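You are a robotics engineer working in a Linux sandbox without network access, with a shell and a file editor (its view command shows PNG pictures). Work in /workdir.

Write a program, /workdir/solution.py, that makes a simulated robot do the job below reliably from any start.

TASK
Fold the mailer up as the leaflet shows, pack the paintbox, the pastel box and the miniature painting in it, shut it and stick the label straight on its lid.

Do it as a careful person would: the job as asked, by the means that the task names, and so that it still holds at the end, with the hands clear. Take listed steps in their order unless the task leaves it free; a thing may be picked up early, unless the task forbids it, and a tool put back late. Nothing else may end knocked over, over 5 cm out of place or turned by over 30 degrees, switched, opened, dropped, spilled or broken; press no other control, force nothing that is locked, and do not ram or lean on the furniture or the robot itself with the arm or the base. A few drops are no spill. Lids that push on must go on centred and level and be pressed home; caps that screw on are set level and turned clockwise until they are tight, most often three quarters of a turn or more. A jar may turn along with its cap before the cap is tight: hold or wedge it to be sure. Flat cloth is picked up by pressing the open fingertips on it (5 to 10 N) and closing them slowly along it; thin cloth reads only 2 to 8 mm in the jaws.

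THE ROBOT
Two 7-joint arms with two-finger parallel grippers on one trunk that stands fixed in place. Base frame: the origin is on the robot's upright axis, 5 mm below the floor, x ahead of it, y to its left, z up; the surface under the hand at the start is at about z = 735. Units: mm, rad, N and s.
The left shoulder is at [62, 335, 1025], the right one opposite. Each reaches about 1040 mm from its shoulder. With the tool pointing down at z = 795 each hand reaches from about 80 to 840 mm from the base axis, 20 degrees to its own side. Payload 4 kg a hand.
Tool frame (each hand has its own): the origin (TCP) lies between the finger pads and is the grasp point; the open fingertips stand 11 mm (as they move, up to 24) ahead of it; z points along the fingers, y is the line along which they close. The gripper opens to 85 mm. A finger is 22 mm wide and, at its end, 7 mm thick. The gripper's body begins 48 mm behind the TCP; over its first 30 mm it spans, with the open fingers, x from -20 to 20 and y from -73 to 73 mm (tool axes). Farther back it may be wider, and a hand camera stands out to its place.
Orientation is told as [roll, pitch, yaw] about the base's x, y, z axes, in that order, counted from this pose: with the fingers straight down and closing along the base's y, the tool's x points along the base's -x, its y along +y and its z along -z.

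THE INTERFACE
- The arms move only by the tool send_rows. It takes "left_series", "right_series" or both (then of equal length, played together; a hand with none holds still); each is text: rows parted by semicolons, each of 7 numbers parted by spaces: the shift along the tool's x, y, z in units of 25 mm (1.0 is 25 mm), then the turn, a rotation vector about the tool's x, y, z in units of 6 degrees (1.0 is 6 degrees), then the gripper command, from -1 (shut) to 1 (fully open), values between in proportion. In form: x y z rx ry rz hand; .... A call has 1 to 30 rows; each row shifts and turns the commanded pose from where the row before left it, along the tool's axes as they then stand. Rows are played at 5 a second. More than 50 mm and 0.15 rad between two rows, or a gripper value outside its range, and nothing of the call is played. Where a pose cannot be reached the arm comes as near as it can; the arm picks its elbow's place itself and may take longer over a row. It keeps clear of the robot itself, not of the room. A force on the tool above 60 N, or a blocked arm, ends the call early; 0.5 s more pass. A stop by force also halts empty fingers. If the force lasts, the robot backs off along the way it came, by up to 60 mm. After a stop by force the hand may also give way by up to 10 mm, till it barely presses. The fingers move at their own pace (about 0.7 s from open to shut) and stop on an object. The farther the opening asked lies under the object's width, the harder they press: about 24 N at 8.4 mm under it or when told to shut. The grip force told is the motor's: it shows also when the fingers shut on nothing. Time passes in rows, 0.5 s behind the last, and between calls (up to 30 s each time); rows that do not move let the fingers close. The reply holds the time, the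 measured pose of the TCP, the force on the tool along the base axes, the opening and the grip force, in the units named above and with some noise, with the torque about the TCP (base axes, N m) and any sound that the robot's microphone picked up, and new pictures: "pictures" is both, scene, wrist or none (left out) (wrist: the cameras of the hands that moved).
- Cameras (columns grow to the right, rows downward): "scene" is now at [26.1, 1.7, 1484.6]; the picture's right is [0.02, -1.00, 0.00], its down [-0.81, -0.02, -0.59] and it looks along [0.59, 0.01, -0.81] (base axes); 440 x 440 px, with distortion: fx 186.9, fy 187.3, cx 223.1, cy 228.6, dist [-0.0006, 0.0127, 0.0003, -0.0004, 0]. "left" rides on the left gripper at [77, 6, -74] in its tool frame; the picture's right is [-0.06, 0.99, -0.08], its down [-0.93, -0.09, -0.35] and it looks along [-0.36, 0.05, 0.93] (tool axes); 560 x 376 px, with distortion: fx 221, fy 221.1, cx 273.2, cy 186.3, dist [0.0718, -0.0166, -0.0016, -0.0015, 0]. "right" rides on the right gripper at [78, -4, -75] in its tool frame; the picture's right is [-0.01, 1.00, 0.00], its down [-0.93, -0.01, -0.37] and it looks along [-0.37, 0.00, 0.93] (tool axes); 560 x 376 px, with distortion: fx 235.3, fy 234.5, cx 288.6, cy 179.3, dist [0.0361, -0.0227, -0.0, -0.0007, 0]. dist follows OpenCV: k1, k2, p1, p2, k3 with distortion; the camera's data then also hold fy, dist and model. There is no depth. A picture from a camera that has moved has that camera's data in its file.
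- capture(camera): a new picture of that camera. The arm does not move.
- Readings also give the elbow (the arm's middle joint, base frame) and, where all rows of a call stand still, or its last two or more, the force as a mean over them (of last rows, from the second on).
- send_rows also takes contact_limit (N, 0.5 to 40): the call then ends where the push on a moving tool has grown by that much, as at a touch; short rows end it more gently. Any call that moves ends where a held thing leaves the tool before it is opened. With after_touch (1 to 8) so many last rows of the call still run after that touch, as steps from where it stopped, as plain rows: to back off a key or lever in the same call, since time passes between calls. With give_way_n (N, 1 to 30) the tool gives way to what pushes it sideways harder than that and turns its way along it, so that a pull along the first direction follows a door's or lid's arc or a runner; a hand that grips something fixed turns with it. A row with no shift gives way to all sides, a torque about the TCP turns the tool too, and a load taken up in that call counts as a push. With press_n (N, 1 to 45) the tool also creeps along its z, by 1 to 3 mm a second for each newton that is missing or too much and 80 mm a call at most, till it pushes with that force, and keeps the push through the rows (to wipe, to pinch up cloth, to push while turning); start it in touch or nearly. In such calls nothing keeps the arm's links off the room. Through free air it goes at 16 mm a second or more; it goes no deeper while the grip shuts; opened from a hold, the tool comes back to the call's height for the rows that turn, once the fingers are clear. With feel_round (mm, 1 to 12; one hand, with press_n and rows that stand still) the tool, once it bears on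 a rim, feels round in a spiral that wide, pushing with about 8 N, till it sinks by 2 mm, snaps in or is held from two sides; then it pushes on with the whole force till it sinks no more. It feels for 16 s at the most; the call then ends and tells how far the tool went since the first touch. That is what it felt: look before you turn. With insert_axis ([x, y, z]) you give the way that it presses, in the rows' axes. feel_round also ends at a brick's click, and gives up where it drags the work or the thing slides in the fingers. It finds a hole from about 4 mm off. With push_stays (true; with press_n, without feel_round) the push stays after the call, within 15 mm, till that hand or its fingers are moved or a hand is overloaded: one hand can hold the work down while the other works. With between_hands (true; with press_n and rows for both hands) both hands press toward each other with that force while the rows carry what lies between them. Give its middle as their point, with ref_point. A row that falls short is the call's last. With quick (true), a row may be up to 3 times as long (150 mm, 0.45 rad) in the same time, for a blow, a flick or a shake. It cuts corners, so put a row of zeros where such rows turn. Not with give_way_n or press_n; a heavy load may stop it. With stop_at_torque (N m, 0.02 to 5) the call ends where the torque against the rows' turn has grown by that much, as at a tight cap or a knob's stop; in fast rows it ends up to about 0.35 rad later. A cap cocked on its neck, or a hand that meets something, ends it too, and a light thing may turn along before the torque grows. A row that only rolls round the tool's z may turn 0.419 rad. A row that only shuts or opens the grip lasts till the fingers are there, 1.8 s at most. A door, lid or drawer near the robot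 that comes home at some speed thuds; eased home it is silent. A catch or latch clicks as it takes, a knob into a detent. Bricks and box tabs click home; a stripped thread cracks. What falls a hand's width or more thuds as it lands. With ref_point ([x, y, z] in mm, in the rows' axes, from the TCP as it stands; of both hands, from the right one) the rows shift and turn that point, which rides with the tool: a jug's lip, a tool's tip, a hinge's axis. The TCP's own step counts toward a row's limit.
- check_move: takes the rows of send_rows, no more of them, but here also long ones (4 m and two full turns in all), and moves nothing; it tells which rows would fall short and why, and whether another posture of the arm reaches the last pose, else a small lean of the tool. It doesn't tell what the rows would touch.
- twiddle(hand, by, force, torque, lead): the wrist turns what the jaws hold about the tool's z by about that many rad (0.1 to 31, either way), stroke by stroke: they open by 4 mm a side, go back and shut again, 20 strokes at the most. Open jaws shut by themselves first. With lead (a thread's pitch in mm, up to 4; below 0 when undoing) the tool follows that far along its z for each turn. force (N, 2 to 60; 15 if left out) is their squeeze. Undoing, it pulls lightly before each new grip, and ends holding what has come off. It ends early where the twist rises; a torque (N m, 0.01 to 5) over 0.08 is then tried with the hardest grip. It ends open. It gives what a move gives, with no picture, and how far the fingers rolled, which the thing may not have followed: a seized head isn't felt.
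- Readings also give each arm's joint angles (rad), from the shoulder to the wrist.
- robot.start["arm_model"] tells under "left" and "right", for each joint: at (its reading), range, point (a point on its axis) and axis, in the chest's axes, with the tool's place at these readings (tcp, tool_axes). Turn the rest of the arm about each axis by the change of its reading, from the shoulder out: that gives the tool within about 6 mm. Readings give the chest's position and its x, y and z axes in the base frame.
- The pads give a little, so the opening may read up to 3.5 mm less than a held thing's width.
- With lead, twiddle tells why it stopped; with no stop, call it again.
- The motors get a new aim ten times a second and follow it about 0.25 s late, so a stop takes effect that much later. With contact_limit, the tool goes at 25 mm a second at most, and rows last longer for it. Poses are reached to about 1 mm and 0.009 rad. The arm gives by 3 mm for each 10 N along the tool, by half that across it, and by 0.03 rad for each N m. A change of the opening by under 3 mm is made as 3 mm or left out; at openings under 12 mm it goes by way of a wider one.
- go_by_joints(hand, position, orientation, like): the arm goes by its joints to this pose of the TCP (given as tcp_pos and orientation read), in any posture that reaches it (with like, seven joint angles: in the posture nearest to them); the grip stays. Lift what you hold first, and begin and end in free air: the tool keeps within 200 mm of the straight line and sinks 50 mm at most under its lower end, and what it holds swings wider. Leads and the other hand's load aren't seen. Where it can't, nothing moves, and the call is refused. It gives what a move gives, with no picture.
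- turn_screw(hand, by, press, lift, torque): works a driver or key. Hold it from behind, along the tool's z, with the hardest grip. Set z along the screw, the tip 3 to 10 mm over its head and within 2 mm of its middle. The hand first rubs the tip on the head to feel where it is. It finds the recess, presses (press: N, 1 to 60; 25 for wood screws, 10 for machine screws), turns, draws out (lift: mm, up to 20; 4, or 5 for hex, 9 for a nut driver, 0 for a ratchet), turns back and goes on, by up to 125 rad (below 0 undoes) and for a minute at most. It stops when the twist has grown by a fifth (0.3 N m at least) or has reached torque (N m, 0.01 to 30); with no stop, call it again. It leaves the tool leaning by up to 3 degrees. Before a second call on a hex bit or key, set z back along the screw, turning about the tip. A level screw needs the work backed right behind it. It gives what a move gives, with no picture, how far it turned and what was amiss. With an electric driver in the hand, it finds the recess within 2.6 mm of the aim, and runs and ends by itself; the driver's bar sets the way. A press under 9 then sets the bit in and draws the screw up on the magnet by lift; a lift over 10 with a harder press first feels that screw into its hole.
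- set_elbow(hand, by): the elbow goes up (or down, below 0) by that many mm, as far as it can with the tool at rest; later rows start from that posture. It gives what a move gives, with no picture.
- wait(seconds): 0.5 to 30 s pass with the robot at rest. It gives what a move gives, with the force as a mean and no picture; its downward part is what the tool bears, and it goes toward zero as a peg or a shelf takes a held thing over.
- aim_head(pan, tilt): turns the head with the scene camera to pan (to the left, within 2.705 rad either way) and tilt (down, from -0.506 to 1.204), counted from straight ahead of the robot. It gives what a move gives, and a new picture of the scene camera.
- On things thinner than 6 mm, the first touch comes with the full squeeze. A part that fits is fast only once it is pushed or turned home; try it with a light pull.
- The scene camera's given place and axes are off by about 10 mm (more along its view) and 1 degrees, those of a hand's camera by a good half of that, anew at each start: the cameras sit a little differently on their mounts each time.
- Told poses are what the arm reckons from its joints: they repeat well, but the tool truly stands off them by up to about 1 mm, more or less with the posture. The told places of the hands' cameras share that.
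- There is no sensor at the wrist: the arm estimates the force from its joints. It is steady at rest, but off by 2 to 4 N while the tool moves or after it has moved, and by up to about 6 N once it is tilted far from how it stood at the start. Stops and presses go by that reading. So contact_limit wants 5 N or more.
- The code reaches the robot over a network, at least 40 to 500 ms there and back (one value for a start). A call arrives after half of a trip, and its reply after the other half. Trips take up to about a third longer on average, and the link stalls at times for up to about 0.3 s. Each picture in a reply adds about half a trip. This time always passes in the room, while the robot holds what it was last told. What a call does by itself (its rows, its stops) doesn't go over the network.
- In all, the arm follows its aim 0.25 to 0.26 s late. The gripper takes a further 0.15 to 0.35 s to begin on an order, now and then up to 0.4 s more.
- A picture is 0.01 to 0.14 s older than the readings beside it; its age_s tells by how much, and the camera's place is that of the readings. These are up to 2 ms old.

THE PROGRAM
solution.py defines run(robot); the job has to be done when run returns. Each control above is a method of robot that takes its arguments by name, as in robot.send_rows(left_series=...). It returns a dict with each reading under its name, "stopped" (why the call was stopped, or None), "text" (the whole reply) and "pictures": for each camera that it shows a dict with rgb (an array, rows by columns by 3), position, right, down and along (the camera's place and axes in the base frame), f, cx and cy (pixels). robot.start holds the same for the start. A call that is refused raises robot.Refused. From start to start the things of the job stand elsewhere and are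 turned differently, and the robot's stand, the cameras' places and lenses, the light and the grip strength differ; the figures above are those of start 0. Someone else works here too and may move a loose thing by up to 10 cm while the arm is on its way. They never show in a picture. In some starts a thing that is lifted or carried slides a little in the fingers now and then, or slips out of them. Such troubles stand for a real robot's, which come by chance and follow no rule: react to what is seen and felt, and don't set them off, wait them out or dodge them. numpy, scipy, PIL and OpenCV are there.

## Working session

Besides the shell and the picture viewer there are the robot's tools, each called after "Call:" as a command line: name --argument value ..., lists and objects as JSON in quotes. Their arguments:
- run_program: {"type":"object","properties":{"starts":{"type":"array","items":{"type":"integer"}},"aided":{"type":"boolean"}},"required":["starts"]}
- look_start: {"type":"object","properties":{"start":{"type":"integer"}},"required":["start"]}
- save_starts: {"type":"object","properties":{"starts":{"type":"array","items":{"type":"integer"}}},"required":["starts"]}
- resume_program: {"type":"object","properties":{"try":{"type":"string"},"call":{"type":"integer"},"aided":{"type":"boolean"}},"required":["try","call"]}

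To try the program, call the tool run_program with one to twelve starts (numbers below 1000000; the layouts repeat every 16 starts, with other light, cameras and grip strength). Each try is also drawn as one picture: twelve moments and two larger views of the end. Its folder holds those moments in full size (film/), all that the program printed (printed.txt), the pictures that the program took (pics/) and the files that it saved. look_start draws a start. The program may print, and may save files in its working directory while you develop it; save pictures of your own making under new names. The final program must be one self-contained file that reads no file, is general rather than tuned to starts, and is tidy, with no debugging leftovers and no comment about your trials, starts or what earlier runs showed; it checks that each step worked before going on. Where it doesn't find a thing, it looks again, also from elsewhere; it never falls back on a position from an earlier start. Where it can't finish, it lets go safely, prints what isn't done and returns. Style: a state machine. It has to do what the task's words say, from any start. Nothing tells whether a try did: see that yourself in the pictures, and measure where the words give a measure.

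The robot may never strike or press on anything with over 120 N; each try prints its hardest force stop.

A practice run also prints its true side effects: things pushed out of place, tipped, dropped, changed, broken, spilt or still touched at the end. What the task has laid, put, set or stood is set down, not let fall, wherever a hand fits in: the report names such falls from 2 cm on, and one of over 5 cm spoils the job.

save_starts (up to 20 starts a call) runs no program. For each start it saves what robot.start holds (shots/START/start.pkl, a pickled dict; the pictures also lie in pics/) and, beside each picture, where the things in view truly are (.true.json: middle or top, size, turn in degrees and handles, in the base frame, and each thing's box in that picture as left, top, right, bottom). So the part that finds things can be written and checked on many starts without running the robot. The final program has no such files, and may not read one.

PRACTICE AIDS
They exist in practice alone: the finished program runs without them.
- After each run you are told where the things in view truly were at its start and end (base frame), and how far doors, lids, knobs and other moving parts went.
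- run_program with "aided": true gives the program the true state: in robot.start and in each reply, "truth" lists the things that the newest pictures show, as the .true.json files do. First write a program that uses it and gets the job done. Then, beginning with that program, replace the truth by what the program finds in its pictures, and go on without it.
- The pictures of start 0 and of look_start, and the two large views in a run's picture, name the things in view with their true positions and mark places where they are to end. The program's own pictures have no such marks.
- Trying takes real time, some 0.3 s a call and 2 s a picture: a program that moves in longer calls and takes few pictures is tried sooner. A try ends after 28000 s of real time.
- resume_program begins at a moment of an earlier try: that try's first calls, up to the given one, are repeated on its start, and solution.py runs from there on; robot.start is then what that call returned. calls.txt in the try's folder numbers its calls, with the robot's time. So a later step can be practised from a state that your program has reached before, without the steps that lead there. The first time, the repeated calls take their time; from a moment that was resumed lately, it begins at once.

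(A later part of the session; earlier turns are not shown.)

```bash
cd /workdir && cat dev/src/j_job.py | head -430
```

```text
# ---------------------------------------------------------------- the job

class State(Enum):
    SURVEY = "finding the mailer, the table and the label"
    CALIBRATE = "measuring the cameras against the blank"
    PLAN = "choosing where to work"
    MAKE_ROOM = "moving the goods out of the blank's way"
    ALIGN_BLANK = "sliding the blank into reach"
    RAISE_FRONT = "raising the front wall"
    RAISE_BACK = "raising the back wall"
    CREASE_BACK = "creasing the back wall"
    CREASE_FRONT = "creasing the front wall"
    ALIGN_RIGHT = "sliding the mailer to the right hand"
    RIGHT_EARS = "folding the right ears in"
    SQUARE_WALLS = "setting the front and back walls upright"
    RIGHT_SIDE = "rolling and locking the right side"
    ALIGN_LEFT = "sliding the mailer to the left hand"
    LEFT_EARS = "folding the left ears in"
    LEFT_SIDE = "rolling and locking the left side"
    ALIGN_TRAY = "sliding the mailer to where it is shut"
    PACK_PAINTING = "packing the miniature painting"
    PACK_PASTELS = "packing the pastel box"
    PACK_PAINTBOX = "packing the paintbox"
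    FIRST_WING = "creasing the lid's first wing"
    SECOND_WING = "creasing the lid's second wing"
    CREASE_TUCK = "creasing the tuck flap"
    SHUT = "shutting the lid"
    PEEL = "peeling the label off"
    LAY = "laying the label on the lid"
    TACK = "tacking the label down and letting go of it"
    SMOOTH = "pressing the label down"
    FINISH = "taking the hands away"


ATTEMPTS = 6
USUAL_TABLE_HEIGHT = 730


def require(condition, complaint):
    if not condition:
        raise Trouble(complaint)


class Job:
    """The state machine. Each state checks its own result, and is taken up again after a trouble."""

    def __init__(self, robot):
        self.rig = Rig(robot)
        self.hands = self.rig.hands
        self.mounts = {camera: np.zeros(7) for camera in ("scene", *NAMES.values())}
        self.mailer = self.table = self.label = self.places = self.stage = self.label_grip = None
        self.items, self.holds, self.carried = {}, {}, {}
        self.locked_creases, self.stack_height = set(), CARD

    def run(self):
        states, failures = list(State), 0
        while states and failures < ATTEMPTS:
            try:
                if failures and self.places:
                    self.take_stock(failures)
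                self.step(states[0])
                states, failures = states[1:], 0
            except Trouble as trouble:
                print(f"Trouble while {states[0].value}: {trouble}")
                failures += 1
                self.for_both_hands(self.let_go)
        if states:
            self.for_both_hands(self.give_up)
            print("Not done: " + "; ".join(state.value for state in states))
        else:
            print("The mailer is packed, shut and labelled.")

    def step(self, state):
        action, *arguments = {
            State.SURVEY: [self.survey],
            State.CALIBRATE: [self.calibrate],
            State.PLAN: [self.plan],
            State.MAKE_ROOM: [self.make_room],
            State.ALIGN_BLANK: [self.align, WALLS],
            State.RAISE_FRONT: [self.raise_front],
            State.RAISE_BACK: [self.raise_back],
            State.CREASE_BACK: [self.crease_back],
            State.CREASE_FRONT: [self.crease_front],
            State.ALIGN_RIGHT: [self.align, RIGHT_SIDE],
            State.RIGHT_EARS: [self.fold_ears, RIGHT],
            State.SQUARE_WALLS: [self.square_walls],
            State.RIGHT_SIDE: [self.lock_side, RIGHT],
            State.ALIGN_LEFT: [self.align, LEFT_SIDE],
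            State.LEFT_EARS: [self.fold_ears, LEFT],
            State.LEFT_SIDE: [self.lock_side, LEFT],
            State.ALIGN_TRAY: [self.align, CLOSING],
            State.PACK_PAINTING: [self.pack, PAINTING],
            State.PACK_PASTELS: [self.pack, PASTELS],
            State.PACK_PAINTBOX: [self.pack, PAINTBOX],
            State.FIRST_WING: [self.crease_wing, -1],
            State.SECOND_WING: [self.crease_wing, 1],
            State.CREASE_TUCK: [self.crease_tuck],
            State.SHUT: [self.shut],
            State.PEEL: [self.peel],
            State.LAY: [self.lay],
            State.TACK: [self.tack],
            State.SMOOTH: [self.smooth],
            State.FINISH: [self.finish],
        }[state]
        action(*arguments)

    def take_stock(self, failures):
        """After a trouble, begin afresh: take the free arms aside, look at the mailer, and slide it back if it has strayed."""
        for side, hand in self.hands.items():
            if not len(hand.load):
                self.stand_aside(side)
        self.inspect(self.free_side())
        has_handle = self.locked_creases or self.mailer.angle((OUTER, RIGHT)) < 12
        is_packing = self.carried or self.stack_height > CARD
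        tolerance = 1.5 if failures == 1 else 0.5
        if self.stage is not None and has_handle and not is_packing and self.straying() > tolerance:
            self.align(self.stage, tolerance)

    @staticmethod
    def for_both_hands(action):
        for side in SIDES:
            try:
                action(side)
            except Trouble as trouble:
                print(f"Trouble while letting go: {trouble}")

    def let_go(self, side):
        """Take a hand off its work, and note where a thing has fallen that it no longer carries."""
        hand = self.hands[side]
        if hand.is_empty:
            hand.load = NO_LOAD
            if side in self.carried:
                name, item, grip = self.carried.pop(side)
                self.items[name] = item.moved((hand.pose.p - grip.p) * (1, 1, 0))
        self.withdraw(side)

    def give_up(self, side):
        hand = self.hands[side]
        if side in self.carried:
            self.put_aside(side, self.floor_in_use())
        elif len(hand.load):
            way_in, peeling, carrying, _ = self.label_paths(*self.label_grip)
            hand.move([hand.aim.raised(carrying[0].p[2] - hand.aim.p[2]), carrying[0], *peeling[::-1], *way_in[::-1]], stride=15)
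            hand.load = NO_LOAD
        if self.label:
            self.stand_aside(side)

    # ---- getting about

    def fixtures(self):
        return self.table.fixtures() + self.label.feeder()

    def blocks(self):
        return [self.table.top(), *self.fixtures(), *self.mailer.blocks(), *(item.block() for item in self.items.values())]

    def nearer_side(self, point):
        return min(SIDES, key=lambda side: length(point - self.hands[side].arm.shoulder))

    def free_side(self):
        """The side of the hand that can best be spared to look at the mailer."""
        return min(SIDES, key=lambda side: (len(self.hands[side].load), self.holds.get(side) == "gripping",
                                            length(self.mailer.frame.o - self.hands[side].arm.shoulder)))

    def reach(self, side, path):
        """Bring a hand to the start of a path; the other one makes way, unless it is at work."""
        self.withdraw(side)
        other = self.hands[-side]
        if -side not in self.holds and not len(other.load) and Surroundings([], *other.balls()).gaps(*swept_balls(path)).min() < 90:
            self.stand_aside(-side)
        self.hands[side].reach(path, self.blocks())

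    def approach(self, side, path):
        """Bring a hand to the start of a path in the mailer's frame."""
        self.reach(side, self.mailer.frame.path(path))

    def follow(self, side, path, **pace):
        self.holds.setdefault(side, "working")
        self.hands[side].move(self.mailer.frame.path(path), **pace)

    def withdraw(self, side):
        """Take a hand off whatever it works on, back along its fingers."""
        hand, hold = self.hands[side], self.holds.pop(side, None)
        if hold:
            hand.relax()
            if hold == "gripping":
                hand.grip(hand.pose.g + 18)
            hand.move([hand.aim.backed(70)], stride=20)

    def stand_aside(self, side):
        """Take an arm out of the way; if it is hemmed in, it first draws further back and up."""
        self.withdraw(side)
        hand = self.hands[side]
        try:
            hand.stand_aside(self.blocks())
        except Trouble:
            hand.move([hand.aim.backed(50).raised(50)], stride=10)
            hand.stand_aside(self.blocks())

    def pin(self, side, pose, force):
        """Hold the mailer down with a fingertip."""
        hand, down = self.hands[side], self.mailer.frame.pose(pose)
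        if self.holds.get(side) != "pinning" or length(hand.pose.p - down.p) > 12:
            self.approach(side, [pose.raised(60), pose, pose.raised(-force / 2)])
            self.follow(side, [pose.raised(6)])
            self.follow(side, [pose], stride=4)
            hand.move([down.moved(hand.lead(-force * Z))], stride=4, settle=2)
            self.holds[side] = "pinning"
        require(hand.push()[2] < -0.6 * force, "the fingertip does not bear on the mailer")

    def hold(self, side, pose, force, onward=()):
        """Hold the mailer by a locked side wall."""
        hand, path = self.hands[side], self.mailer.frame.path([pose, pose.raised(-force / 2), *onward])
        is_there = self.holds.get(side) == "gripping" and length(hand.pose.p - path[0].p) < 12
        if not is_there or hand.arm.ease(hand.joints[None], path[1:], Surroundings(hand.body))[0] < 0.2:
            self.approach(side, [pose.opened(36).backed(80), pose, pose.raised(-force / 2), *onward])
            self.holds[side] = "gripping"
            self.follow(side, [pose.opened(36).backed(3)], stride=12, settle=1)
            hand.grip(0)
        require(4 < hand.pose.g < 16, "the fingers are not round the side wall")
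        hand.press(force)

    # ---- looking

    def view(self, camera):
        picture = self.rig.picture(camera)
        centres, radii = zip(*(hand.balls() for hand in self.hands.values()))
        return View(picture, self.mounts[camera], np.vstack(centres), np.concatenate(radii))

    def look(self, side, eye, target, heading=None):
        """Take a picture of a target with a hand's camera, from an eye point or as near to it as suits the arm."""
        def pose_for(angle):
            R = tool_axes(target - eye, turn(Z, angle) @ X) @ turn(Y, 16)
            return Pose(eye - R @ vec(78, 0, -75), R, hand.aim.g)

        self.withdraw(side)
        hand = self.hands[side]
        to_shoulder = (hand.arm.shoulder - eye) * (1, 1, 0)
        eye = eye + unit(to_shoulder) * (length(to_shoulder) - np.clip(length(to_shoulder), 380, 520)) * 0.7
        heading = Frame(hand.aim.p, hand.aim.R).yaw if heading is None else side * heading
        self.reach(side, hand.easiest([[pose_for(heading - side * away)] for away in (0, 25, -25, 60, 110)], self.blocks()))
        self.rig.wait(0.5)
        return self.view(hand.name)

    def mailer_views(self, side):
        upright = level_frame(*self.mailer.frame.o, np.clip(wrapped(self.mailer.frame.yaw + 90), -45, 45) - 90)
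        target = self.mailer.frame.point((0, 45, 40))
        return [self.look(side, upright.point(eye), target) for eye in ((side * 230, -10, 300), (side * 150, -110, 360))]

    def inspect(self, side, *other_folds):
        """Look at the mailer with a hand, and find where it lies and how its loose creases stand: as expected, or otherwise."""
        creases = [name for name in self.mailer.angles if name not in self.locked_creases]
        for _ in range(3):
            views = self.mailer_views(side)
            guesses = [self.mailer, *map(self.mailer.bent, other_folds)]
            found = max((track_mailer(views, guess, creases) for guess in guesses), key=partial(evidence, views, 1.3))
            if agreement(views, found) > 0.5:
                self.mailer = found
                return views
            for away in SIDES:
                self.stand_aside(away)
            self.mailer = find_mailer(self.view("scene"), self.mailer, range(-45, 46, 3))
        raise Trouble("the mailer does not look as it should")

    def expect(self, folds):
        self.mailer = self.mailer.bent(folds)

    def search_item(self, name, view, middle, half_size, grain):
        plan = Plan(view, middle + Z * ITEM_HEIGHT, half_size, grain)
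        hidden = mailer_cover(plan, view.eye, self.mailer)
        hidden |= plan.cover(cast(block.corners(), view.eye, plan.corner[2]) for block in self.table.leaflet[1:])
        return likely_items(name, plan, plan.seen & (self.table.inside(plan.points) > 0) & ~grown(hidden, 1))

    def spot_item(self, name):
        """What looks like an item to the head camera, best first."""
        for side in SIDES:
            self.stand_aside(side)
        return self.search_item(name, self.view("scene"), self.table.frame.o, (460, 720), 4)

    def make_out_item(self, name, spot, height=240):
        """Look down on a spot with a hand, and return the item if it is in view."""
        side = self.nearer_side(spot)
        self.stand_aside(-side)
        view = self.look(side, spot + Z * height, spot)
        guesses = self.search_item(name, view, spot, (0.75 * height, 0.75 * height), 2.5)
        return next(filter(None, (fit_item(view, guess) for guess in guesses)), None)

    def sightings(self, name):
        """Look for an item where it was, then where the head camera sees the like of it, then all over the table."""
        if name in self.items:
            yield self.make_out_item(name, self.items[name].frame.o)
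        for guess in self.spot_item(name):
            self.items[name] = guess
            yield self.make_out_item(name, guess.frame.o)
        for y, x in product((400, 130, -130, -400), (-180, 20)):
            yield self.make_out_item(name, self.table.frame.point((x, y, 0)), 330)

    def measure_item(self, name):
        """Find an item, and measure it from right above."""
        for item in filter(None, self.sightings(name)):
            if name not in self.items or length(item.frame.o - self.items[name].frame.o) > 45:
                item = self.make_out_item(name, item.frame.o)
            if item:
                self.items[name] = item
                return item
        raise Missing(f"the {name} is nowhere on the table")

    # ---- getting ready

    def survey(self):
        room = [Block(level_frame(0, 0, 0, 0), (near, -1000, 0), (1500, 1000, top)) for near, top in ((150, 830), (680, 1020))]
        for hand in self.hands.values():
            hand.stand_aside(room)
        self.rig.call("aim_head", pan=0, tilt=0.92)
        self.rig.wait(0.5)
        scene = self.view("scene")
        blank = find_mailer(scene, Mailer(level_frame(540, 0, USUAL_TABLE_HEIGHT, 0), {}), range(0, 360, 3))
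        blank = fit_level([scene], blank, (30, 30, 4, 40), (9, 6, 4, 2.5))
        require(agreement([scene], blank) > 0.45, "no flat blank is to be seen")
        height_error = USUAL_TABLE_HEIGHT - blank.frame.o[2]
        self.mailer = blank.shifted(0, 0, 0, height_error)
        self.mounts["scene"][:3] += height_error * Z @ scene.told.R
        scene.mount(self.mounts["scene"])
        self.table = find_table(scene, self.mailer)
        self.label = find_label(scene, self.mailer, self.table)

    def calibrate(self):
        """Feel the table's height, and find from pictures of the blank how each camera really sits."""
        scene, views = self.view("scene"), {}
        target = self.mailer.frame.point((0, 70, 0))
        near = self.nearer_side(self.mailer.frame.o)
        for side in (-near, near):
            self.stand_aside(-side)
            views[NAMES[side]] = [self.look(side, target + vec(0, -side * aside, 330), target, heading)
                                  for aside, heading in ((70, -30), (-70, 60), (70, 150))]
        hand, above = self.hands[near], tip_at(self.mailer.frame.o + Z * 35, tool_axes(-Z, near * Y), 0)
        hand.reach([above.raised(60), above.raised(-60)], self.blocks())
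        self.holds[near] = "working"
        hand.move([above], settle=1)
        blank = self.mailer.shifted(0, 0, 0, hand.feel(-Z, 60).lowest - CARD - self.mailer.frame.o[2])
        self.withdraw(near)

        def shape(values):
            for (camera, pictures), error in zip(views.items(), values[3:].reshape(2, 7)):
                self.mounts[camera] = error
                for view in pictures:
                    view.mount(error)
            return blank.shifted(*values[:3])

        def scene_shape(error):
            scene.mount(self.mounts["scene"] + error)
            return self.mailer

        pictures = sum(views.values(), [])
        self.mailer = shape(fit_edges(pictures, shape, vec(30, 30, 5, *[5, 5, 10, 0.7, 0.7, 0.7, 0.3] * 2), (22, 12, 7, 4, 2.5, 2.5)))
        require(agreement(pictures, self.mailer) > 0.7, "the hand cameras do not agree on the blank")
        self.mounts["scene"] += fit_edges([scene], scene_shape, vec(3, 3, 6, 0.3, 0.3, 0.3, 0.4), (8, 5, 3, 2))
        scene.mount(self.mounts["scene"])
        self.table = find_table(scene, self.mailer)
        self.label = fit_level([scene], find_label(scene, self.mailer, self.table), (8, 8, 4), (3, 2))

    def plan(self):
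        for name in USUAL_HALF:
            self.items[name] = next(self.spot_item(name), None) or self.measure_item(name)
        places = []
        for stage in STAGES:
            near = (places[-1] if places else self.mailer).frame.o
            places.append(choose_place(stage, near, self.hands, self.table, self.fixtures()))
        self.places = places

    def floor_in_use(self):
        return needed_floor(self.mailer.frame, self.places, self.table, self.fixtures())

    def make_room(self):
        floor = self.floor_in_use()
        for side in list(self.carried):
            self.put_aside(side, floor)
        for name in USUAL_HALF:
            if clearance(floor, 0, [self.items[name].block()]).min() < 35:
                self.put_aside(self.pick(name, tool_axes(-Z, X)), floor)

    def straying(self):
        """How far the mailer lies from the place for this stage; under 1 it is there."""
        frame, goal = self.mailer.frame, self.places[self.stage].frame
        return max(length(goal.o - frame.o) / 9, abs(wrapped(goal.yaw - frame.yaw)) / 3)

    def align(self, stage, tolerance=1):
        """Slide the mailer to the place for a stage, a stroke at a time."""
        self.stage, goal = stage, self.places[stage].frame
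        slide = self.tow if self.locked_creases else self.drag_by_flaps if self.mailer.angles else self.drag_blank
        for _ in range(9):
            self.inspect(LEFT if self.locked_creases else self.free_side())
            if self.straying() < tolerance:
                return
            start = self.mailer.frame
            swing = abs(wrapped(goal.yaw - start.yaw))
            stroke = swing / np.ceil(swing / 62 + 1e-6) + 1
            way = sliding_way(start, goal, STAGES[stage], self.table, self.fixtures())
            way = list(takewhile(lambda frame: abs(wrapped(frame.yaw - start.yaw)) < stroke, way))
            slide(way)
            self.mailer = self.mailer._replace(frame=way[-1])
        raise Trouble("the mailer does not slide to where it is needed")

    def drag_blank(self, way):
        """Drag the flat blank by the two opposite spots that suit the arms best."""
        def paths_for(spots):
            return {hand: hand.easiest([[dragging(frame.point(spots[side]), frame.point(spots[-side]), hand.arm.shoulder,
                                                  side * heading + wrapped(frame.yaw - middle_yaw)) for frame in way]
                                        for heading in (30, 90, -30)], self.fixtures()) for side, hand in self.hands.items()}

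        middle_yaw = way[0].yaw + wrapped(way[-1].yaw - way[0].yaw) / 2
        across = unit(np.cross(way[0].o + way[-1].o, Z)) @ turn(Z, middle_yaw)
        pairs = sorted(zip(DRAGGING_SPOTS, np.roll(DRAGGING_SPOTS, 4, 0)), key=lambda pair: unit(pair[1] - pair[0]) @ across)
        self.drag(max((paths_for(dict(zip(SIDES, pair))) for pair in pairs[:2]),
                      key=lambda paths: min(hand.merit(path, self.fixtures()) for hand, path in paths.items())))

    def drag_by_flaps(self, way):
        self.drag({hand: [frame.pose(flap_dragging(side)) for frame in way] for side, hand in self.hands.items()})

    def drag(self, paths):
        """Take the mailer along under two fingertips."""
        for hand in sorted(paths, key=lambda hand: length(hand.pose.p - self.mailer.frame.o)):
            self.withdraw(hand.side)
            hand.reach([paths[hand][0].raised(70), *paths[hand]], self.blocks(), other_stays=False)
        self.holds = dict.fromkeys(SIDES, "working")
        self.rig.play({hand: [path[0].raised(5)] for hand, path in paths.items()})
        pressed = {hand: hand.pressing(path, -18 * Z) for hand, path in paths.items()}
        self.rig.play({hand: path[:1] for hand, path in pressed.items()}, stride=4, settle=1)
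        self.rig.play(pressed, stride=15, settle=2)
        self.rig.play({hand: [hand.pose.opened(0), hand.pose.opened(0).raised(8)] for hand in paths}, stride=6)
        for side in SIDES:
```

```bash
cd /workdir && cat dev/src/j_job.py | tail -n +431; cat dev/src/z_dev.py
```

```text
            self.withdraw(side)

    def tow(self, way):
        """Take the mailer along by its right wall."""
        hand, start = self.hands[RIGHT], way[0].inverse()
        self.stand_aside(LEFT)
        towing = [start.times(frame).pose(deep_hold(RIGHT)) for frame in way]
        self.hold(RIGHT, deep_hold(RIGHT), 0, [*towing, towing[-1].raised(-20)])
        hand.move([frame.times(start).pose(hand.aim) for frame in way], stride=15, settle=1)

    # ---- handling the goods

    def pick(self, name, R, onward=lambda side: []):
        """Take up an item with the tool's axes as given in its frame, or half a turn from that; returns the side."""
        item = self.measure_item(name)
        side, width = self.nearer_side(item.frame.o), 2 * item.half[1]
        hand = self.hands[side]
        grips = [item.frame.pose(tip_at((0, 0, 6), turn(Z, yaw) @ R, width)).opened(min(width + 24, 85)) for yaw in (0, 180)]
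        grips.sort(key=lambda grip: -grip.R[:, 0] @ hand.aim.R[:, 0])
        path = hand.easiest([[grip.raised(90), grip, grip.raised(105), *onward(side)] for grip in grips], self.fixtures())
        grip = path[1]
        hand.reach(path if hand.best_ease(path, []) > 0.2 else path[:2], self.blocks())
        self.holds[side] = "gripping"
        hand.move([grip.raised(22)], settle=2)
        require(agreement([self.view(hand.name)], item, tolerance=8) > 0.4, f"the {name} has moved")
        hand.move([grip], stride=5, contact_limit=10)
        require(hand.clasp(width + 9, width - 15), f"the fingers did not get hold of the {name}")
        del self.holds[side], self.items[name]
        hand.load = np.array([(*(item.frame.point((x, 0, 18)) - grip.p) @ grip.R, 30) for x in vec(-1, 0, 1) * (item.half[0] - 18)])
        self.carried[side] = name, item, hand.aim
        hand.move([hand.aim.raised(105)], stride=20)
        self.check_load(side)
        return side

    def check_load(self, side):
        require(not self.hands[side].is_empty, f"the {self.carried[side][0]} slipped out of the fingers")

    def set_down(self, side, pose, spread):
        """Lower what a hand carries until it rests, at about a pose, and let go of it; returns how much higher it rests."""
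        hand = self.hands[side]
        hand.move([pose.raised(9)], stride=20, settle=1)
        self.check_load(side)
        rest = hand.feel(-Z, 65)
        del self.carried[side]
        hand.load, self.holds[side] = NO_LOAD, "working"
        hand.move([rest])
        hand.grip(hand.pose.g + spread)
        return rest.p[2] - pose.p[2]

    def put_aside(self, side, floor):
        hand, (name, item, grip) = self.hands[side], self.carried[side]
        others = self.fixtures() + [other.block() for other in self.items.values()]
        parked = free_spot(item, floor, self.table, others, hand.arm.shoulder)
        pose = grip.moved(parked.frame.o - item.frame.o)
        hand.reach([pose.raised(90), pose], self.blocks())
        self.set_down(side, pose, 22)
        self.items[name] = parked
        self.withdraw(side)

    def pack(self, name):
        """Lay an item on the stack in the middle of the mailer, unless it has slipped into it already."""
        def way_in(side):
            return self.mailer.frame.path(packing(side, name == PAINTBOX, self.stack_height))

        for side in list(self.holds):
            self.inspect(side)
        if name in self.items:
            try:
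                self.pick(name, turn(Y, 0 if name == PAINTBOX else 12) @ tool_axes(-Z, X), way_in)
            except Missing:
                require(shows_in_mailer(name, self.inspect(self.free_side())[-1], self.mailer), f"the {name} is nowhere to be seen")
                del self.items[name]
                self.stack_height += ITEM_HEIGHT
        for side in list(self.carried):
            hand = self.hands[side]
            path = [pose.opened(hand.aim.g) for pose in way_in(side)]
            self.stand_aside(-side)
            hand.reach(path, self.blocks())
            hand.move(path[1:-1], stride=20)
            self.stack_height += self.set_down(side, path[-1], 8)
            hand.move([pose.opened(hand.aim.g) for pose in path[-2::-1]], stride=25)
            del self.holds[side]
        self.inspect(self.free_side())
        self.stack_height += ITEM_HEIGHT

    # ---- folding

    def lift_edge(self, side, walk, onward):
        """Feel for the card's face and edge, and work the fingertips under it; the posture also suits the onward path."""
        hand, frame = self.hands[side], self.mailer.frame
        self.approach(side, [walk.hover, *walk.path, *onward])
        self.follow(side, [walk.on_card.raised(6)], settle=1)
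        error = Z * (frame.local(hand.feel(-Z, 14).p) - walk.on_card.p)
        before_edge = walk.at_edge.moved(error - 7 * walk.inward)
        self.follow(side, [walk.on_card.raised(12), before_edge.raised(12), before_edge.raised(0.2)], stride=20, settle=1)
        with suppress(Missing):
            offset = (frame.local(hand.feel(frame.R @ walk.inward, 12).p) - walk.at_edge.p) @ walk.inward
            if abs(offset) < 2.5:
                error = error + walk.inward * offset
        self.follow(side, [before_edge.raised(3), before_edge], stride=4)
        for pose in walk.path:
            self.follow(side, [pose.moved(error)], stride=4, swing=0.06)

    def raise_front(self):
        side = self.places[WALLS].side
        hand = self.hands[-side]
        self.pin(-side, rocking_pin(-side, 6), 34)
        self.inspect(side)
        if self.mailer.angle(FRONT) < 18:
            raising = sweep(front_raising, 28, 66, 10)
            self.lift_edge(side, front_walk(side), raising)
            self.expect({FRONT: 28})
            self.follow(-side, [rocking_pin(-side, rock).moved(self.mailer.frame.local(hand.aim.p) - rocking_pin(-side, 6).p)
                                for rock in (0, -9)], swing=0.07)
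            self.follow(side, raising, stride=6, settle=1)
            clear = front_raising(30).moved(0, -25, -5)
            self.follow(side, [front_raising(45), front_raising(30), clear, clear.raised(45)], stride=12)
            del self.holds[side]
            self.inspect(side)
        require(self.mailer.angle(FRONT) > 18, "the front wall still lies flat")

    def raise_back(self):
        side = self.places[WALLS].side
        self.pin(-side, middle_pin(-side), 36)
        self.inspect(side)
        raising = sweep(partial(back_raising, side), 10, 100, 4)
        self.lift_edge(side, tuck_walk(side), raising)
        self.expect({BACK: 39, LID: 1})
        self.follow(side, raising, stride=20, settle=1)
        self.follow(side, sweep(partial(back_raising, side), 94, 40, 9), stride=40)
        self.inspect(side)
        require(self.mailer.angle(BACK) > 25, "the back wall still lies flat")

    def crease_back(self):
        """Fold the back wall so far over that it springs back to upright."""
        side = self.places[WALLS].side
        self.pin(-side, flap_pin(-side), 45)
        self.inspect(side)
        raising = sweep(partial(back_raising, side), self.mailer.angle(BACK) - 10, 130, 8)
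        pressing = [back_creasing(side, angle) for angle in (130, 138, 149)]
        self.approach(side, [raising[0].backed(70), *raising, *pressing])
        self.expect({BACK: 86, (EAR, RIGHT, BACK): -12, (EAR, LEFT, BACK): -12})
        self.follow(side, raising, stride=30, settle=1)
        self.follow(side, pressing[:2], stride=15)
        self.hands[side].bear(self.mailer.frame.pose(pressing[-1]), 30)
        self.follow(side, [back_creasing(side, 135), back_creasing(side, 128), *sweep(partial(back_raising, side), 128, 70, 10)], stride=30)
        self.inspect(side)
        require(self.mailer.angle(BACK) > 80, "the back wall springs back too far")

    def crease_front(self):
        side = self.places[WALLS].side
        self.pin(-side, flap_pin(-side), 45)
        folding = sweep(partial(front_creasing, side), max(30, self.mailer.angle(FRONT) - 12), 136)
        self.approach(side, [folding[0].moved(0, -15, 60), *folding])
        self.expect({FRONT: 86, (EAR, RIGHT, FRONT): -9, (EAR, LEFT, FRONT): -9})
        self.follow(side, [folding[0].moved(0, -15, 0)])
        self.follow(side, folding, stride=12, settle=1)
        self.hands[side].bear(self.mailer.frame.pose(front_creasing(side, 149)), 30)
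        self.follow(side, sweep(partial(front_creasing, side), 140, 70, 12), stride=20)
        self.inspect(side)
        require(self.mailer.angle(FRONT) > 80, "the front wall springs back too far")

    def steady_for(self, side):
        """Hold the mailer with the other hand for work on a side, and look at it."""
        if side == RIGHT:
            self.pin(LEFT, base_pin(LEFT), 35)
        else:
            self.hold(RIGHT, deep_hold(RIGHT), 28)
        self.inspect(side)

    def overfold(self, side, crease, pose_at, utmost):
        """Push a small flap far round with the fingertips and keep it there, so that it springs back to about square."""
        folding = overfolding(pose_at, self.mailer.angle(crease), utmost)
        self.approach(side, folding)
        self.expect({crease: 90})
        self.follow(side, folding, stride=10, settle=1)
        self.rig.wait(10)
        self.follow(side, [*sweep(pose_at, utmost, 72, 15), pose_at(72).moved(side * 65, 0, 20)], stride=20)
        del self.holds[side]
        self.inspect(side)

    def fold_ears(self, side):
        self.steady_for(side)
        for wall in (BACK, FRONT):
            if self.mailer.angle((EAR, side, wall)) < 72:
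                self.overfold(side, (EAR, side, wall), partial(ear_folding, side, wall, self.mailer.angle(wall)), 156)
            require(self.mailer.angle((EAR, side, wall)) >= 72, "an ear still stands out")

    def square_walls(self):
        self.steady_for(RIGHT)
        for wall, utmost in ((BACK, 96), (FRONT, 93)):
            if self.mailer.angle(wall) < 85:
                pushing = overfolding(partial(wall_squaring, RIGHT, wall), self.mailer.angle(wall), utmost, 4)
                self.approach(RIGHT, pushing)
                self.expect({wall: 85})
                self.follow(RIGHT, pushing, stride=8, settle=15)
                self.follow(RIGHT, pushing[:0:-1], stride=3)
                self.withdraw(RIGHT)
        self.inspect(RIGHT)
        require(min(self.mailer.angle(BACK), self.mailer.angle(FRONT)) > 76, "a wall leans far out")

    def roll_side(self, side):
        """Raise a side flap, roll it over the ears and press its tabs into their slots."""
        self.steady_for(side)
        hand = self.hands[side]
        raised, rolled = self.mailer.angle((OUTER, side)), self.mailer.angle((TOP, side)) + self.mailer.angle((INNER, side))
        raising = sweep(partial(flap_raising, side), max(8, raised - 8), 90) if rolled < 45 else []
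        rolling = sweep(partial(flap_rolling, side), 0 if raising else 80, 166)
        work = [*raising, *rolling, deep_hold(side), deep_hold(side).raised(-30)]
        if raised < 12:
            self.lift_edge(side, flap_walk(side), work)
        else:
            self.approach(side, [work[0].moved(side * 80, 0, 0), *work])
        self.expect({(OUTER, side): 50, (TOP, side): 40, (INNER, side): 60})
        self.follow(side, raising or rolling[:1], stride=14, settle=1)
        self.follow(side, rolling, stride=8, settle=2)
        straddling = partial(wall_straddling, side, 20)
        self.follow(side, [straddling(39, 36)], stride=3, settle=2)
        self.follow(side, [straddling(19, 36)], stride=5, settle=1)
        self.holds[side] = "gripping"
        self.follow(side, [straddling(*step).opened(0) for step in ((19, 36), (19, 36), (20, 20))], stride=5, settle=2)
        for _ in range(2):
            self.follow(side, [straddling(21, hand.pose.g).opened(0)], stride=3, settle=3)
        require(4 < hand.pose.g < 26, "the side wall is not doubled between the fingers")
        home = self.mailer.frame.pose(deep_hold(side)).opened(0)
        for force in range(20, 60, 7):
            if hand.push()[2] > (-48 if self.rig.clicks < 2 else -30):
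                hand.move([home.moved(hand.lead(-force * Z))], stride=2, settle=2)
        hand.press(25)

    def lock_side(self, side):
        if self.rig.clicks < 2:
            self.roll_side(side)
        require(self.rig.clicks >= 2, "the tabs did not click home")
        self.rig.clicks = 0
        self.expect({**locked(side), FRONT: 88, BACK: 88})
        self.locked_creases.update(locked(side))

    # ---- shutting

    def crease_wing(self, which):
        side = which * self.places[CLOSING].side
        self.hold(-side, light_hold(-side), 8)
        self.inspect(side)
        self.overfold(side, (WING, side), partial(wing_folding, side, self.mailer.angles), 164)
        require(self.mailer.angle((WING, side)) > 86, "the wing still stands out")

    def bend_by_tuck(self, side, crease, utmost, rest):
        """Take the tuck flap by its side, keep a crease bent for a while, and ease it back nearly to where it will rest."""
        self.inspect(side)
        hand, pose_at = self.hands[side], partial(tuck_gripping, side, self.mailer.angles, crease)
        bending, easing = sweep(pose_at, self.mailer.angle(crease), utmost), sweep(pose_at, utmost, 0.8 * rest + 0.2 * utmost)
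        self.approach(side, [bending[0].opened(50).backed(110), *bending])
        self.expect({crease: rest})
        self.holds[side] = "gripping"
        self.follow(side, [bending[0].opened(50)], settle=1)
        hand.grip(0)
        self.follow(side, bending, settle=1)
        self.rig.wait(8)
        self.follow(side, easing)
        hand.grip(30)
        self.follow(side, [easing[-1].opened(30).backed(90)])
        del self.holds[side]
        self.inspect(side)

    def crease_tuck(self):
        side = self.places[CLOSING].side
        self.hold(-side, light_hold(-side), 8)
        self.bend_by_tuck(side, TUCK, 90, 52)
        require(self.mailer.angle(TUCK) > 40, "the tuck flap still stands up")

    def lid_angle(self):
        return self.mailer.angle(BACK) + self.mailer.angle(LID) - 91

    def is_shut(self, views):
        return self.lid_angle() > 80 and agreement(views, self.mailer) > 0.68

    def shut(self):
        """Bring the lid down with its tuck flap held in, until the flap is behind the front wall, and press it home."""
        side = self.places[CLOSING].side
        hand = self.hands[side]
        if 20 < self.lid_angle() < 62:
            self.pin(-side, rim_pin(-side), 32)
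            self.bend_by_tuck(side, LID, -32, 8)
            self.bend_by_tuck(side, TUCK, 90, 52)
        else:
            self.stand_aside(-side)
            self.inspect(side)
        lid = self.lid_angle()
        tucking = sweep(lambda tuck: lid_clasping(side, lid, tuck, ramp(tuck, (52, 30), (100, 15))), self.mailer.angle(TUCK), 110)
        lowering = sweep(lambda angle: lid_clasping(side, angle, ramp(angle, (0, 110), (35, 118))), lid, 62, 4)
        pressing = sweep(partial(lid_pushing, side), 68 if lid < 62 else lid - 5, 89, 5)
        way = [*tucking, *lowering, *pressing] if lid < 62 else pressing
        self.approach(side, [way[0].moved(side * 30, 0, 60), *way])
        self.expect({BACK: 90, LID: 90, TUCK: 90})
        self.follow(side, [way[0].raised(25)], settle=1)
        if lid < 62:
            self.follow(side, tucking, stride=6, settle=1)
            self.follow(side, lowering[:1], stride=3, settle=2)
            self.follow(side, lowering, settle=1)
        self.follow(side, pressing, stride=3, swing=0.05, settle=1)
        hand.move([hand.aim.moved(hand.lead(-15 * Z))], stride=2, settle=2)
        self.rig.wait(10)
        hand.move([hand.aim.raised(40)], stride=5)
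        require(self.is_shut(self.inspect(side, AJAR)), "the lid is not down")
        self.locked_creases.update([TUCK, (WING, RIGHT), (WING, LEFT)])

    # ---- labelling

    def measure_label(self):
        for _ in range(3):
            side = self.nearer_side(self.label.frame.o)
            self.stand_aside(-side)
            views = [self.look(side, self.label.frame.point((x, -60, 220)), self.label.frame.o) for x in (-80, 80)]
            found = fit_level(views, self.label, (8, 8, 4, 2), (14, 7, 4, 2.5))
            if agreement(views, found) > 0.5:
                self.label = found
                return
            self.stand_aside(side)
            self.label = find_label(self.view("scene"), self.mailer, self.table)
        raise Trouble("the label is not on its feeder")

    def label_paths(self, side, skew):
        """The way to the label's corner, the peeling, the carrying and the lowering over the lid."""
        pinch, laying = label_pinching(side, skew), self.mailer.frame.pose(label_laying(side, skew))
        peeling = sweep(lambda angle: pinch.swung(-16 * Y, turn(X, -angle)), 0, 30)
        peeling = self.label.frame.path([*peeling, peeling[-1].raised(60)])
        carrying = [pose.raised(self.table.frame.o[2] + 190 - pose.p[2]) for pose in (peeling[-1], laying)]
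        return self.label.frame.path([pinch.opened(20).backed(50), pinch.opened(20)]), peeling, carrying, [laying]

    def peel(self):
        def merit(grip):
            side, skew = grip
            path = sum(self.label_paths(side, skew), [])
            to_mailer = clearance(*swept_balls(path[:2]), self.mailer.blocks()).min()
            to_feeder = clearance(*swept_balls([path[-1].backed(40)]), self.label.feeder()[:1]).min()
            return min(self.hands[side].merit(path, self.table.fixtures()), to_mailer / 30, to_feeder / 30) - ((skew - 60) / 45) ** 2

        self.measure_label()
        self.label_grip = side, _ = max(product(SIDES, (45, 60, 75, 83)), key=merit)
        hand, paths = self.hands[side], self.label_paths(*self.label_grip)
        self.stand_aside(-side)
        hand.reach(sum(paths, []), self.blocks())
        self.holds[side] = "gripping"
        hand.move(paths[0], stride=10, settle=1)
        hand.grip(0)
        hand.move(paths[1], stride=2, swing=0.05)
        require(not hand.is_empty, "the fingers did not get hold of the label")
        del self.holds[side]
        hand.load = np.array([(0, 0, 60, 60)])

    def lay(self):
        """Carry the label over, and lower it until its far edge lies on the lid."""
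        hand, (*_, carrying, (laying,)) = self.hands[self.label_grip[0]], self.label_paths(*self.label_grip)
        hand.move([hand.aim.raised(carrying[0].p[2] - hand.aim.p[2])], stride=25)
        hand.reach([carrying[1], laying], self.blocks())
        hand.move([laying.raised(35)], stride=15)
        hand.move([laying], stride=4, settle=2)
        require(not hand.is_empty, "the label has slipped out of the fingers")

    def tack(self):
        side = self.label_grip[0]
        hand, tacking = self.hands[side], label_dabbing(-side, -side * 30, 33)
        self.approach(-side, [tacking.moved(-side * 40, 0, 75), tacking])
        self.dab(-side, tacking)
        if len(hand.load):
            hand.load = NO_LOAD
            hand.grip(12)
            hand.move([hand.aim.moved(self.mailer.frame.R @ vec(side * 12, -27, 6))], stride=3)
            hand.move([hand.aim.backed(25).raised(25)])
        self.stand_aside(side)

    def dab(self, side, pose):
        hand = self.hands[side]
        self.follow(side, [pose.raised(20)])
        self.follow(side, [pose], stride=6)
        hand.move([hand.aim.moved(hand.lead(-9 * Z))], stride=3, settle=2)

    def smooth(self):
        side = -self.label_grip[0]
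        dabs = [label_dabbing(side, side * x, y) for y, x in product((32, 0, -32), (33, 0, -33))]
        self.approach(side, [pose.raised(24) for pose in dabs])
        for pose in dabs:
            self.dab(side, pose)
            self.follow(side, [pose.raised(20)])
        views = self.inspect(side)
        require(self.is_shut(views), "the lid has come up")
        require(max(printed_share(view, self.mailer.frame.point(LABEL_PLACE)) for view in views) > 0.06, "the label is not on the lid")

    def finish(self):
        for side in SIDES:
            self.stand_aside(side)


def run(robot):
    Job(robot).run()


# DEV
import sys as _sys, time as _time, traceback as _tb
array = np.array
_LOG = open('log.txt', 'w'); _DATA = open('data.txt', 'w'); _SHOTS = open('shots.txt', 'w')
np.set_printoptions(precision=1, suppress=True, linewidth=250); inf = np.inf
def _repr(x):
    with np.printoptions(precision=12, threshold=10**6, linewidth=10**6): return ' '.join(repr(x).split())
def log(*a): print(*a, file=_LOG, flush=True)
def _short(n): return ''.join(w[0] for w in n.split()[1:]).upper()
def _mine(k):
    if isinstance(k, str): return _short('m ' + k)
    return NAMES[k[1]][0].upper() + (k[2][0].upper() + 'E' if k[0] == EAR else 'LW' if k[0] == WING else _short('m ' + k[0]))
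class _Spy:
    def __init__(s, robot):
        s.robot, s.Refused, s.start, s.n, s.job, s.t0, s.truth, s.t = robot, robot.Refused, dict(robot.start), 0, None, _time.time(), {}, 0
    def __getattr__(s, name):
        def call(**k):
            try: r = getattr(s.robot, name)(**k)
            except s.Refused as e: log('   refused', name, e); raise
            s.n += 1; s.t = r.get('t', s.t)
            extra = [l for l in r['text'].split('\n') if not l.startswith(('t:', 'left_', 'right_', 'chest', 'head', 'taken', 'stops so')) and 'joints allow' not in l]
            if extra: log('   #', s.n, extra)
            if name == 'capture':
                s.truth = {t['name']: t for t in r.get('truth', [])}
                print(_repr(dict(n=s.n, camera=k['camera'], truth=s.truth, **s.snapshot())), file=_SHOTS, flush=True)
            elif _VERBOSE and s.job and getattr(s.job, 'mailer', None):
                j = s.job; j.rig.readings.update(r); f = j.mailer.frame; fr = _sys._getframe(); who = []
                while fr:
                    if isinstance(fr.f_locals.get('self'), Job): who.append('%s:%d' % (fr.f_code.co_name, fr.f_lineno))
                    fr = fr.f_back
                log('    .%d t%.0f %s %s' % (s.n, s.t, name[0], (who + ['-'])[0]), *['%s%s F%s g%.1f s%.2f' % (h.name[0], f.local(h.pose.tip), (h.read('force') @ f.R).round().astype(int), h.pose.g, h.arm.slack(h.joints)) for h in j.hands.values() if h.name + '_series' in k or k.get('hand') == h.name])
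            return r
        return call
    def snapshot(s):
        j = s.job
        return dict(job={k: v for k, v in j.__dict__.items() if k not in ('rig', 'hands')}, aims={k: (h.aim, h.load.tolist()) for k, h in j.hands.items()},
                    readings={k: v for k, v in j.rig.readings.items() if k.startswith(('left_', 'right_', 'chest', 'arm_model'))})
    def compare(s, tag=''):
        m = s.job.mailer; T = s.truth; true = {_short(n): v['now'] for n, v in T.items() if 'now' in v}; mine = {_mine(k): v for k, v in m.angles.items()}
        t = ' '.join('%s=%.0f%s' % (k, mine.get(k, 0), '(%.0f)' % true[k] if k in true else '') for k in sorted({*true, *mine}) if (abs(mine.get(k, 0)) > 1.5 or abs(true.get(k, 0)) > 1.5) and k not in map(_mine, s.job.locked_creases))
        e = 'err%s %.1f tilt%d' % (m.frame.local(vec(*T['mailer']['centre'])) - Z * 1.5, wrapped(T['mailer']['yaw'] - m.frame.yaw), T['mailer']['tilt']) if 'mailer' in T else ''
        t += ''.join(' %s%s y%.0f t%d' % (k[:3], m.frame.local(vec(*T[k]['centre'])).round().astype(int), wrapped(T[k]['yaw'] - m.frame.yaw), T[k]['tilt']) for k in (*USUAL_HALF, 'label') if k in T and length(m.frame.local(vec(*T[k]['centre']))) < 130)
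        log('  ', tag, '#%d' % s.n, m.frame.o[:2].round(), '%.1f' % m.frame.yaw, e, t)
def print(*a, **k):
    import builtins
    if 'file' in k: builtins.print(*a, **k)
    else: log('!!', ' '.join(map(str, a))[:200])
class _Stop(Exception): pass
_UNTIL = None; _TRUE = False; _FROM = None
def _main(job, saved):
    step, inspect = job.step, job.inspect; skip = [_FROM or saved and saved['state']]
    def step2(state):
        if skip[0] and state.name != skip[0]: return
        skip[0] = None
        print(_repr(dict(n=spy.n, state=state.name, **spy.snapshot())), file=_DATA, flush=True)
        log('==', state.name, '#%d t%.0f cpu%.0f' % (spy.n, spy.t, _time.process_time()))
        if state.name == _UNTIL: raise _Stop
        step(state)
        if state.name == 'PLAN': log('  ', *['%.2f %s %.0f s%d' % (p.merit, p.frame.o, p.frame.yaw, p.side) for p in job.places])
    def inspect2(*a, **k):
        inspect(*a, **k); spy.compare('I a%.2f' % agreement(spy.views, job.mailer)); T = spy.truth
        if _TRUE and 'mailer' in T:
            true = {_short(n): v['now'] for n, v in T.items() if 'now' in v}
            job.mailer = Mailer(level_frame(*T['mailer']['centre'][:2], job.mailer.frame.o[2], T['mailer']['yaw']), {**job.mailer.angles, **{k: true[_mine(k)] for k in PANELS if _mine(k) in true}})
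        return spy.views
    mv = job.mailer_views
    def mv2(*a, **k): spy.views = mv(*a, **k); return spy.views
    Job.step, Job.inspect, Job.mailer_views = staticmethod(step2), staticmethod(inspect2), staticmethod(mv2)
    try: job.run()
    except _Stop: pass
def run(robot):
    global spy
    spy = _Spy(robot); saved = eval(_SAVED)
    if saved: spy.start = {**saved['readings'], **{k: v for k, v in spy.start.items() if k != 'arm_model'}}; spy.n = saved['n']
    job = spy.job = Job(spy)
    if saved:
        job.__dict__.update(saved['job'])
        for k, (aim, load) in saved['aims'].items(): job.hands[k].aim, job.hands[k].load = aim, np.array(load).reshape(-1, 4)
    try: _main(job, saved)
    except Exception: log(_tb.format_exc())
    log('end #%d t%.0f real %.0f..%.0f cpu %.0f' % (spy.n, spy.t, spy.t0 % 1e5, _time.time() % 1e5, _time.process_time()))
```

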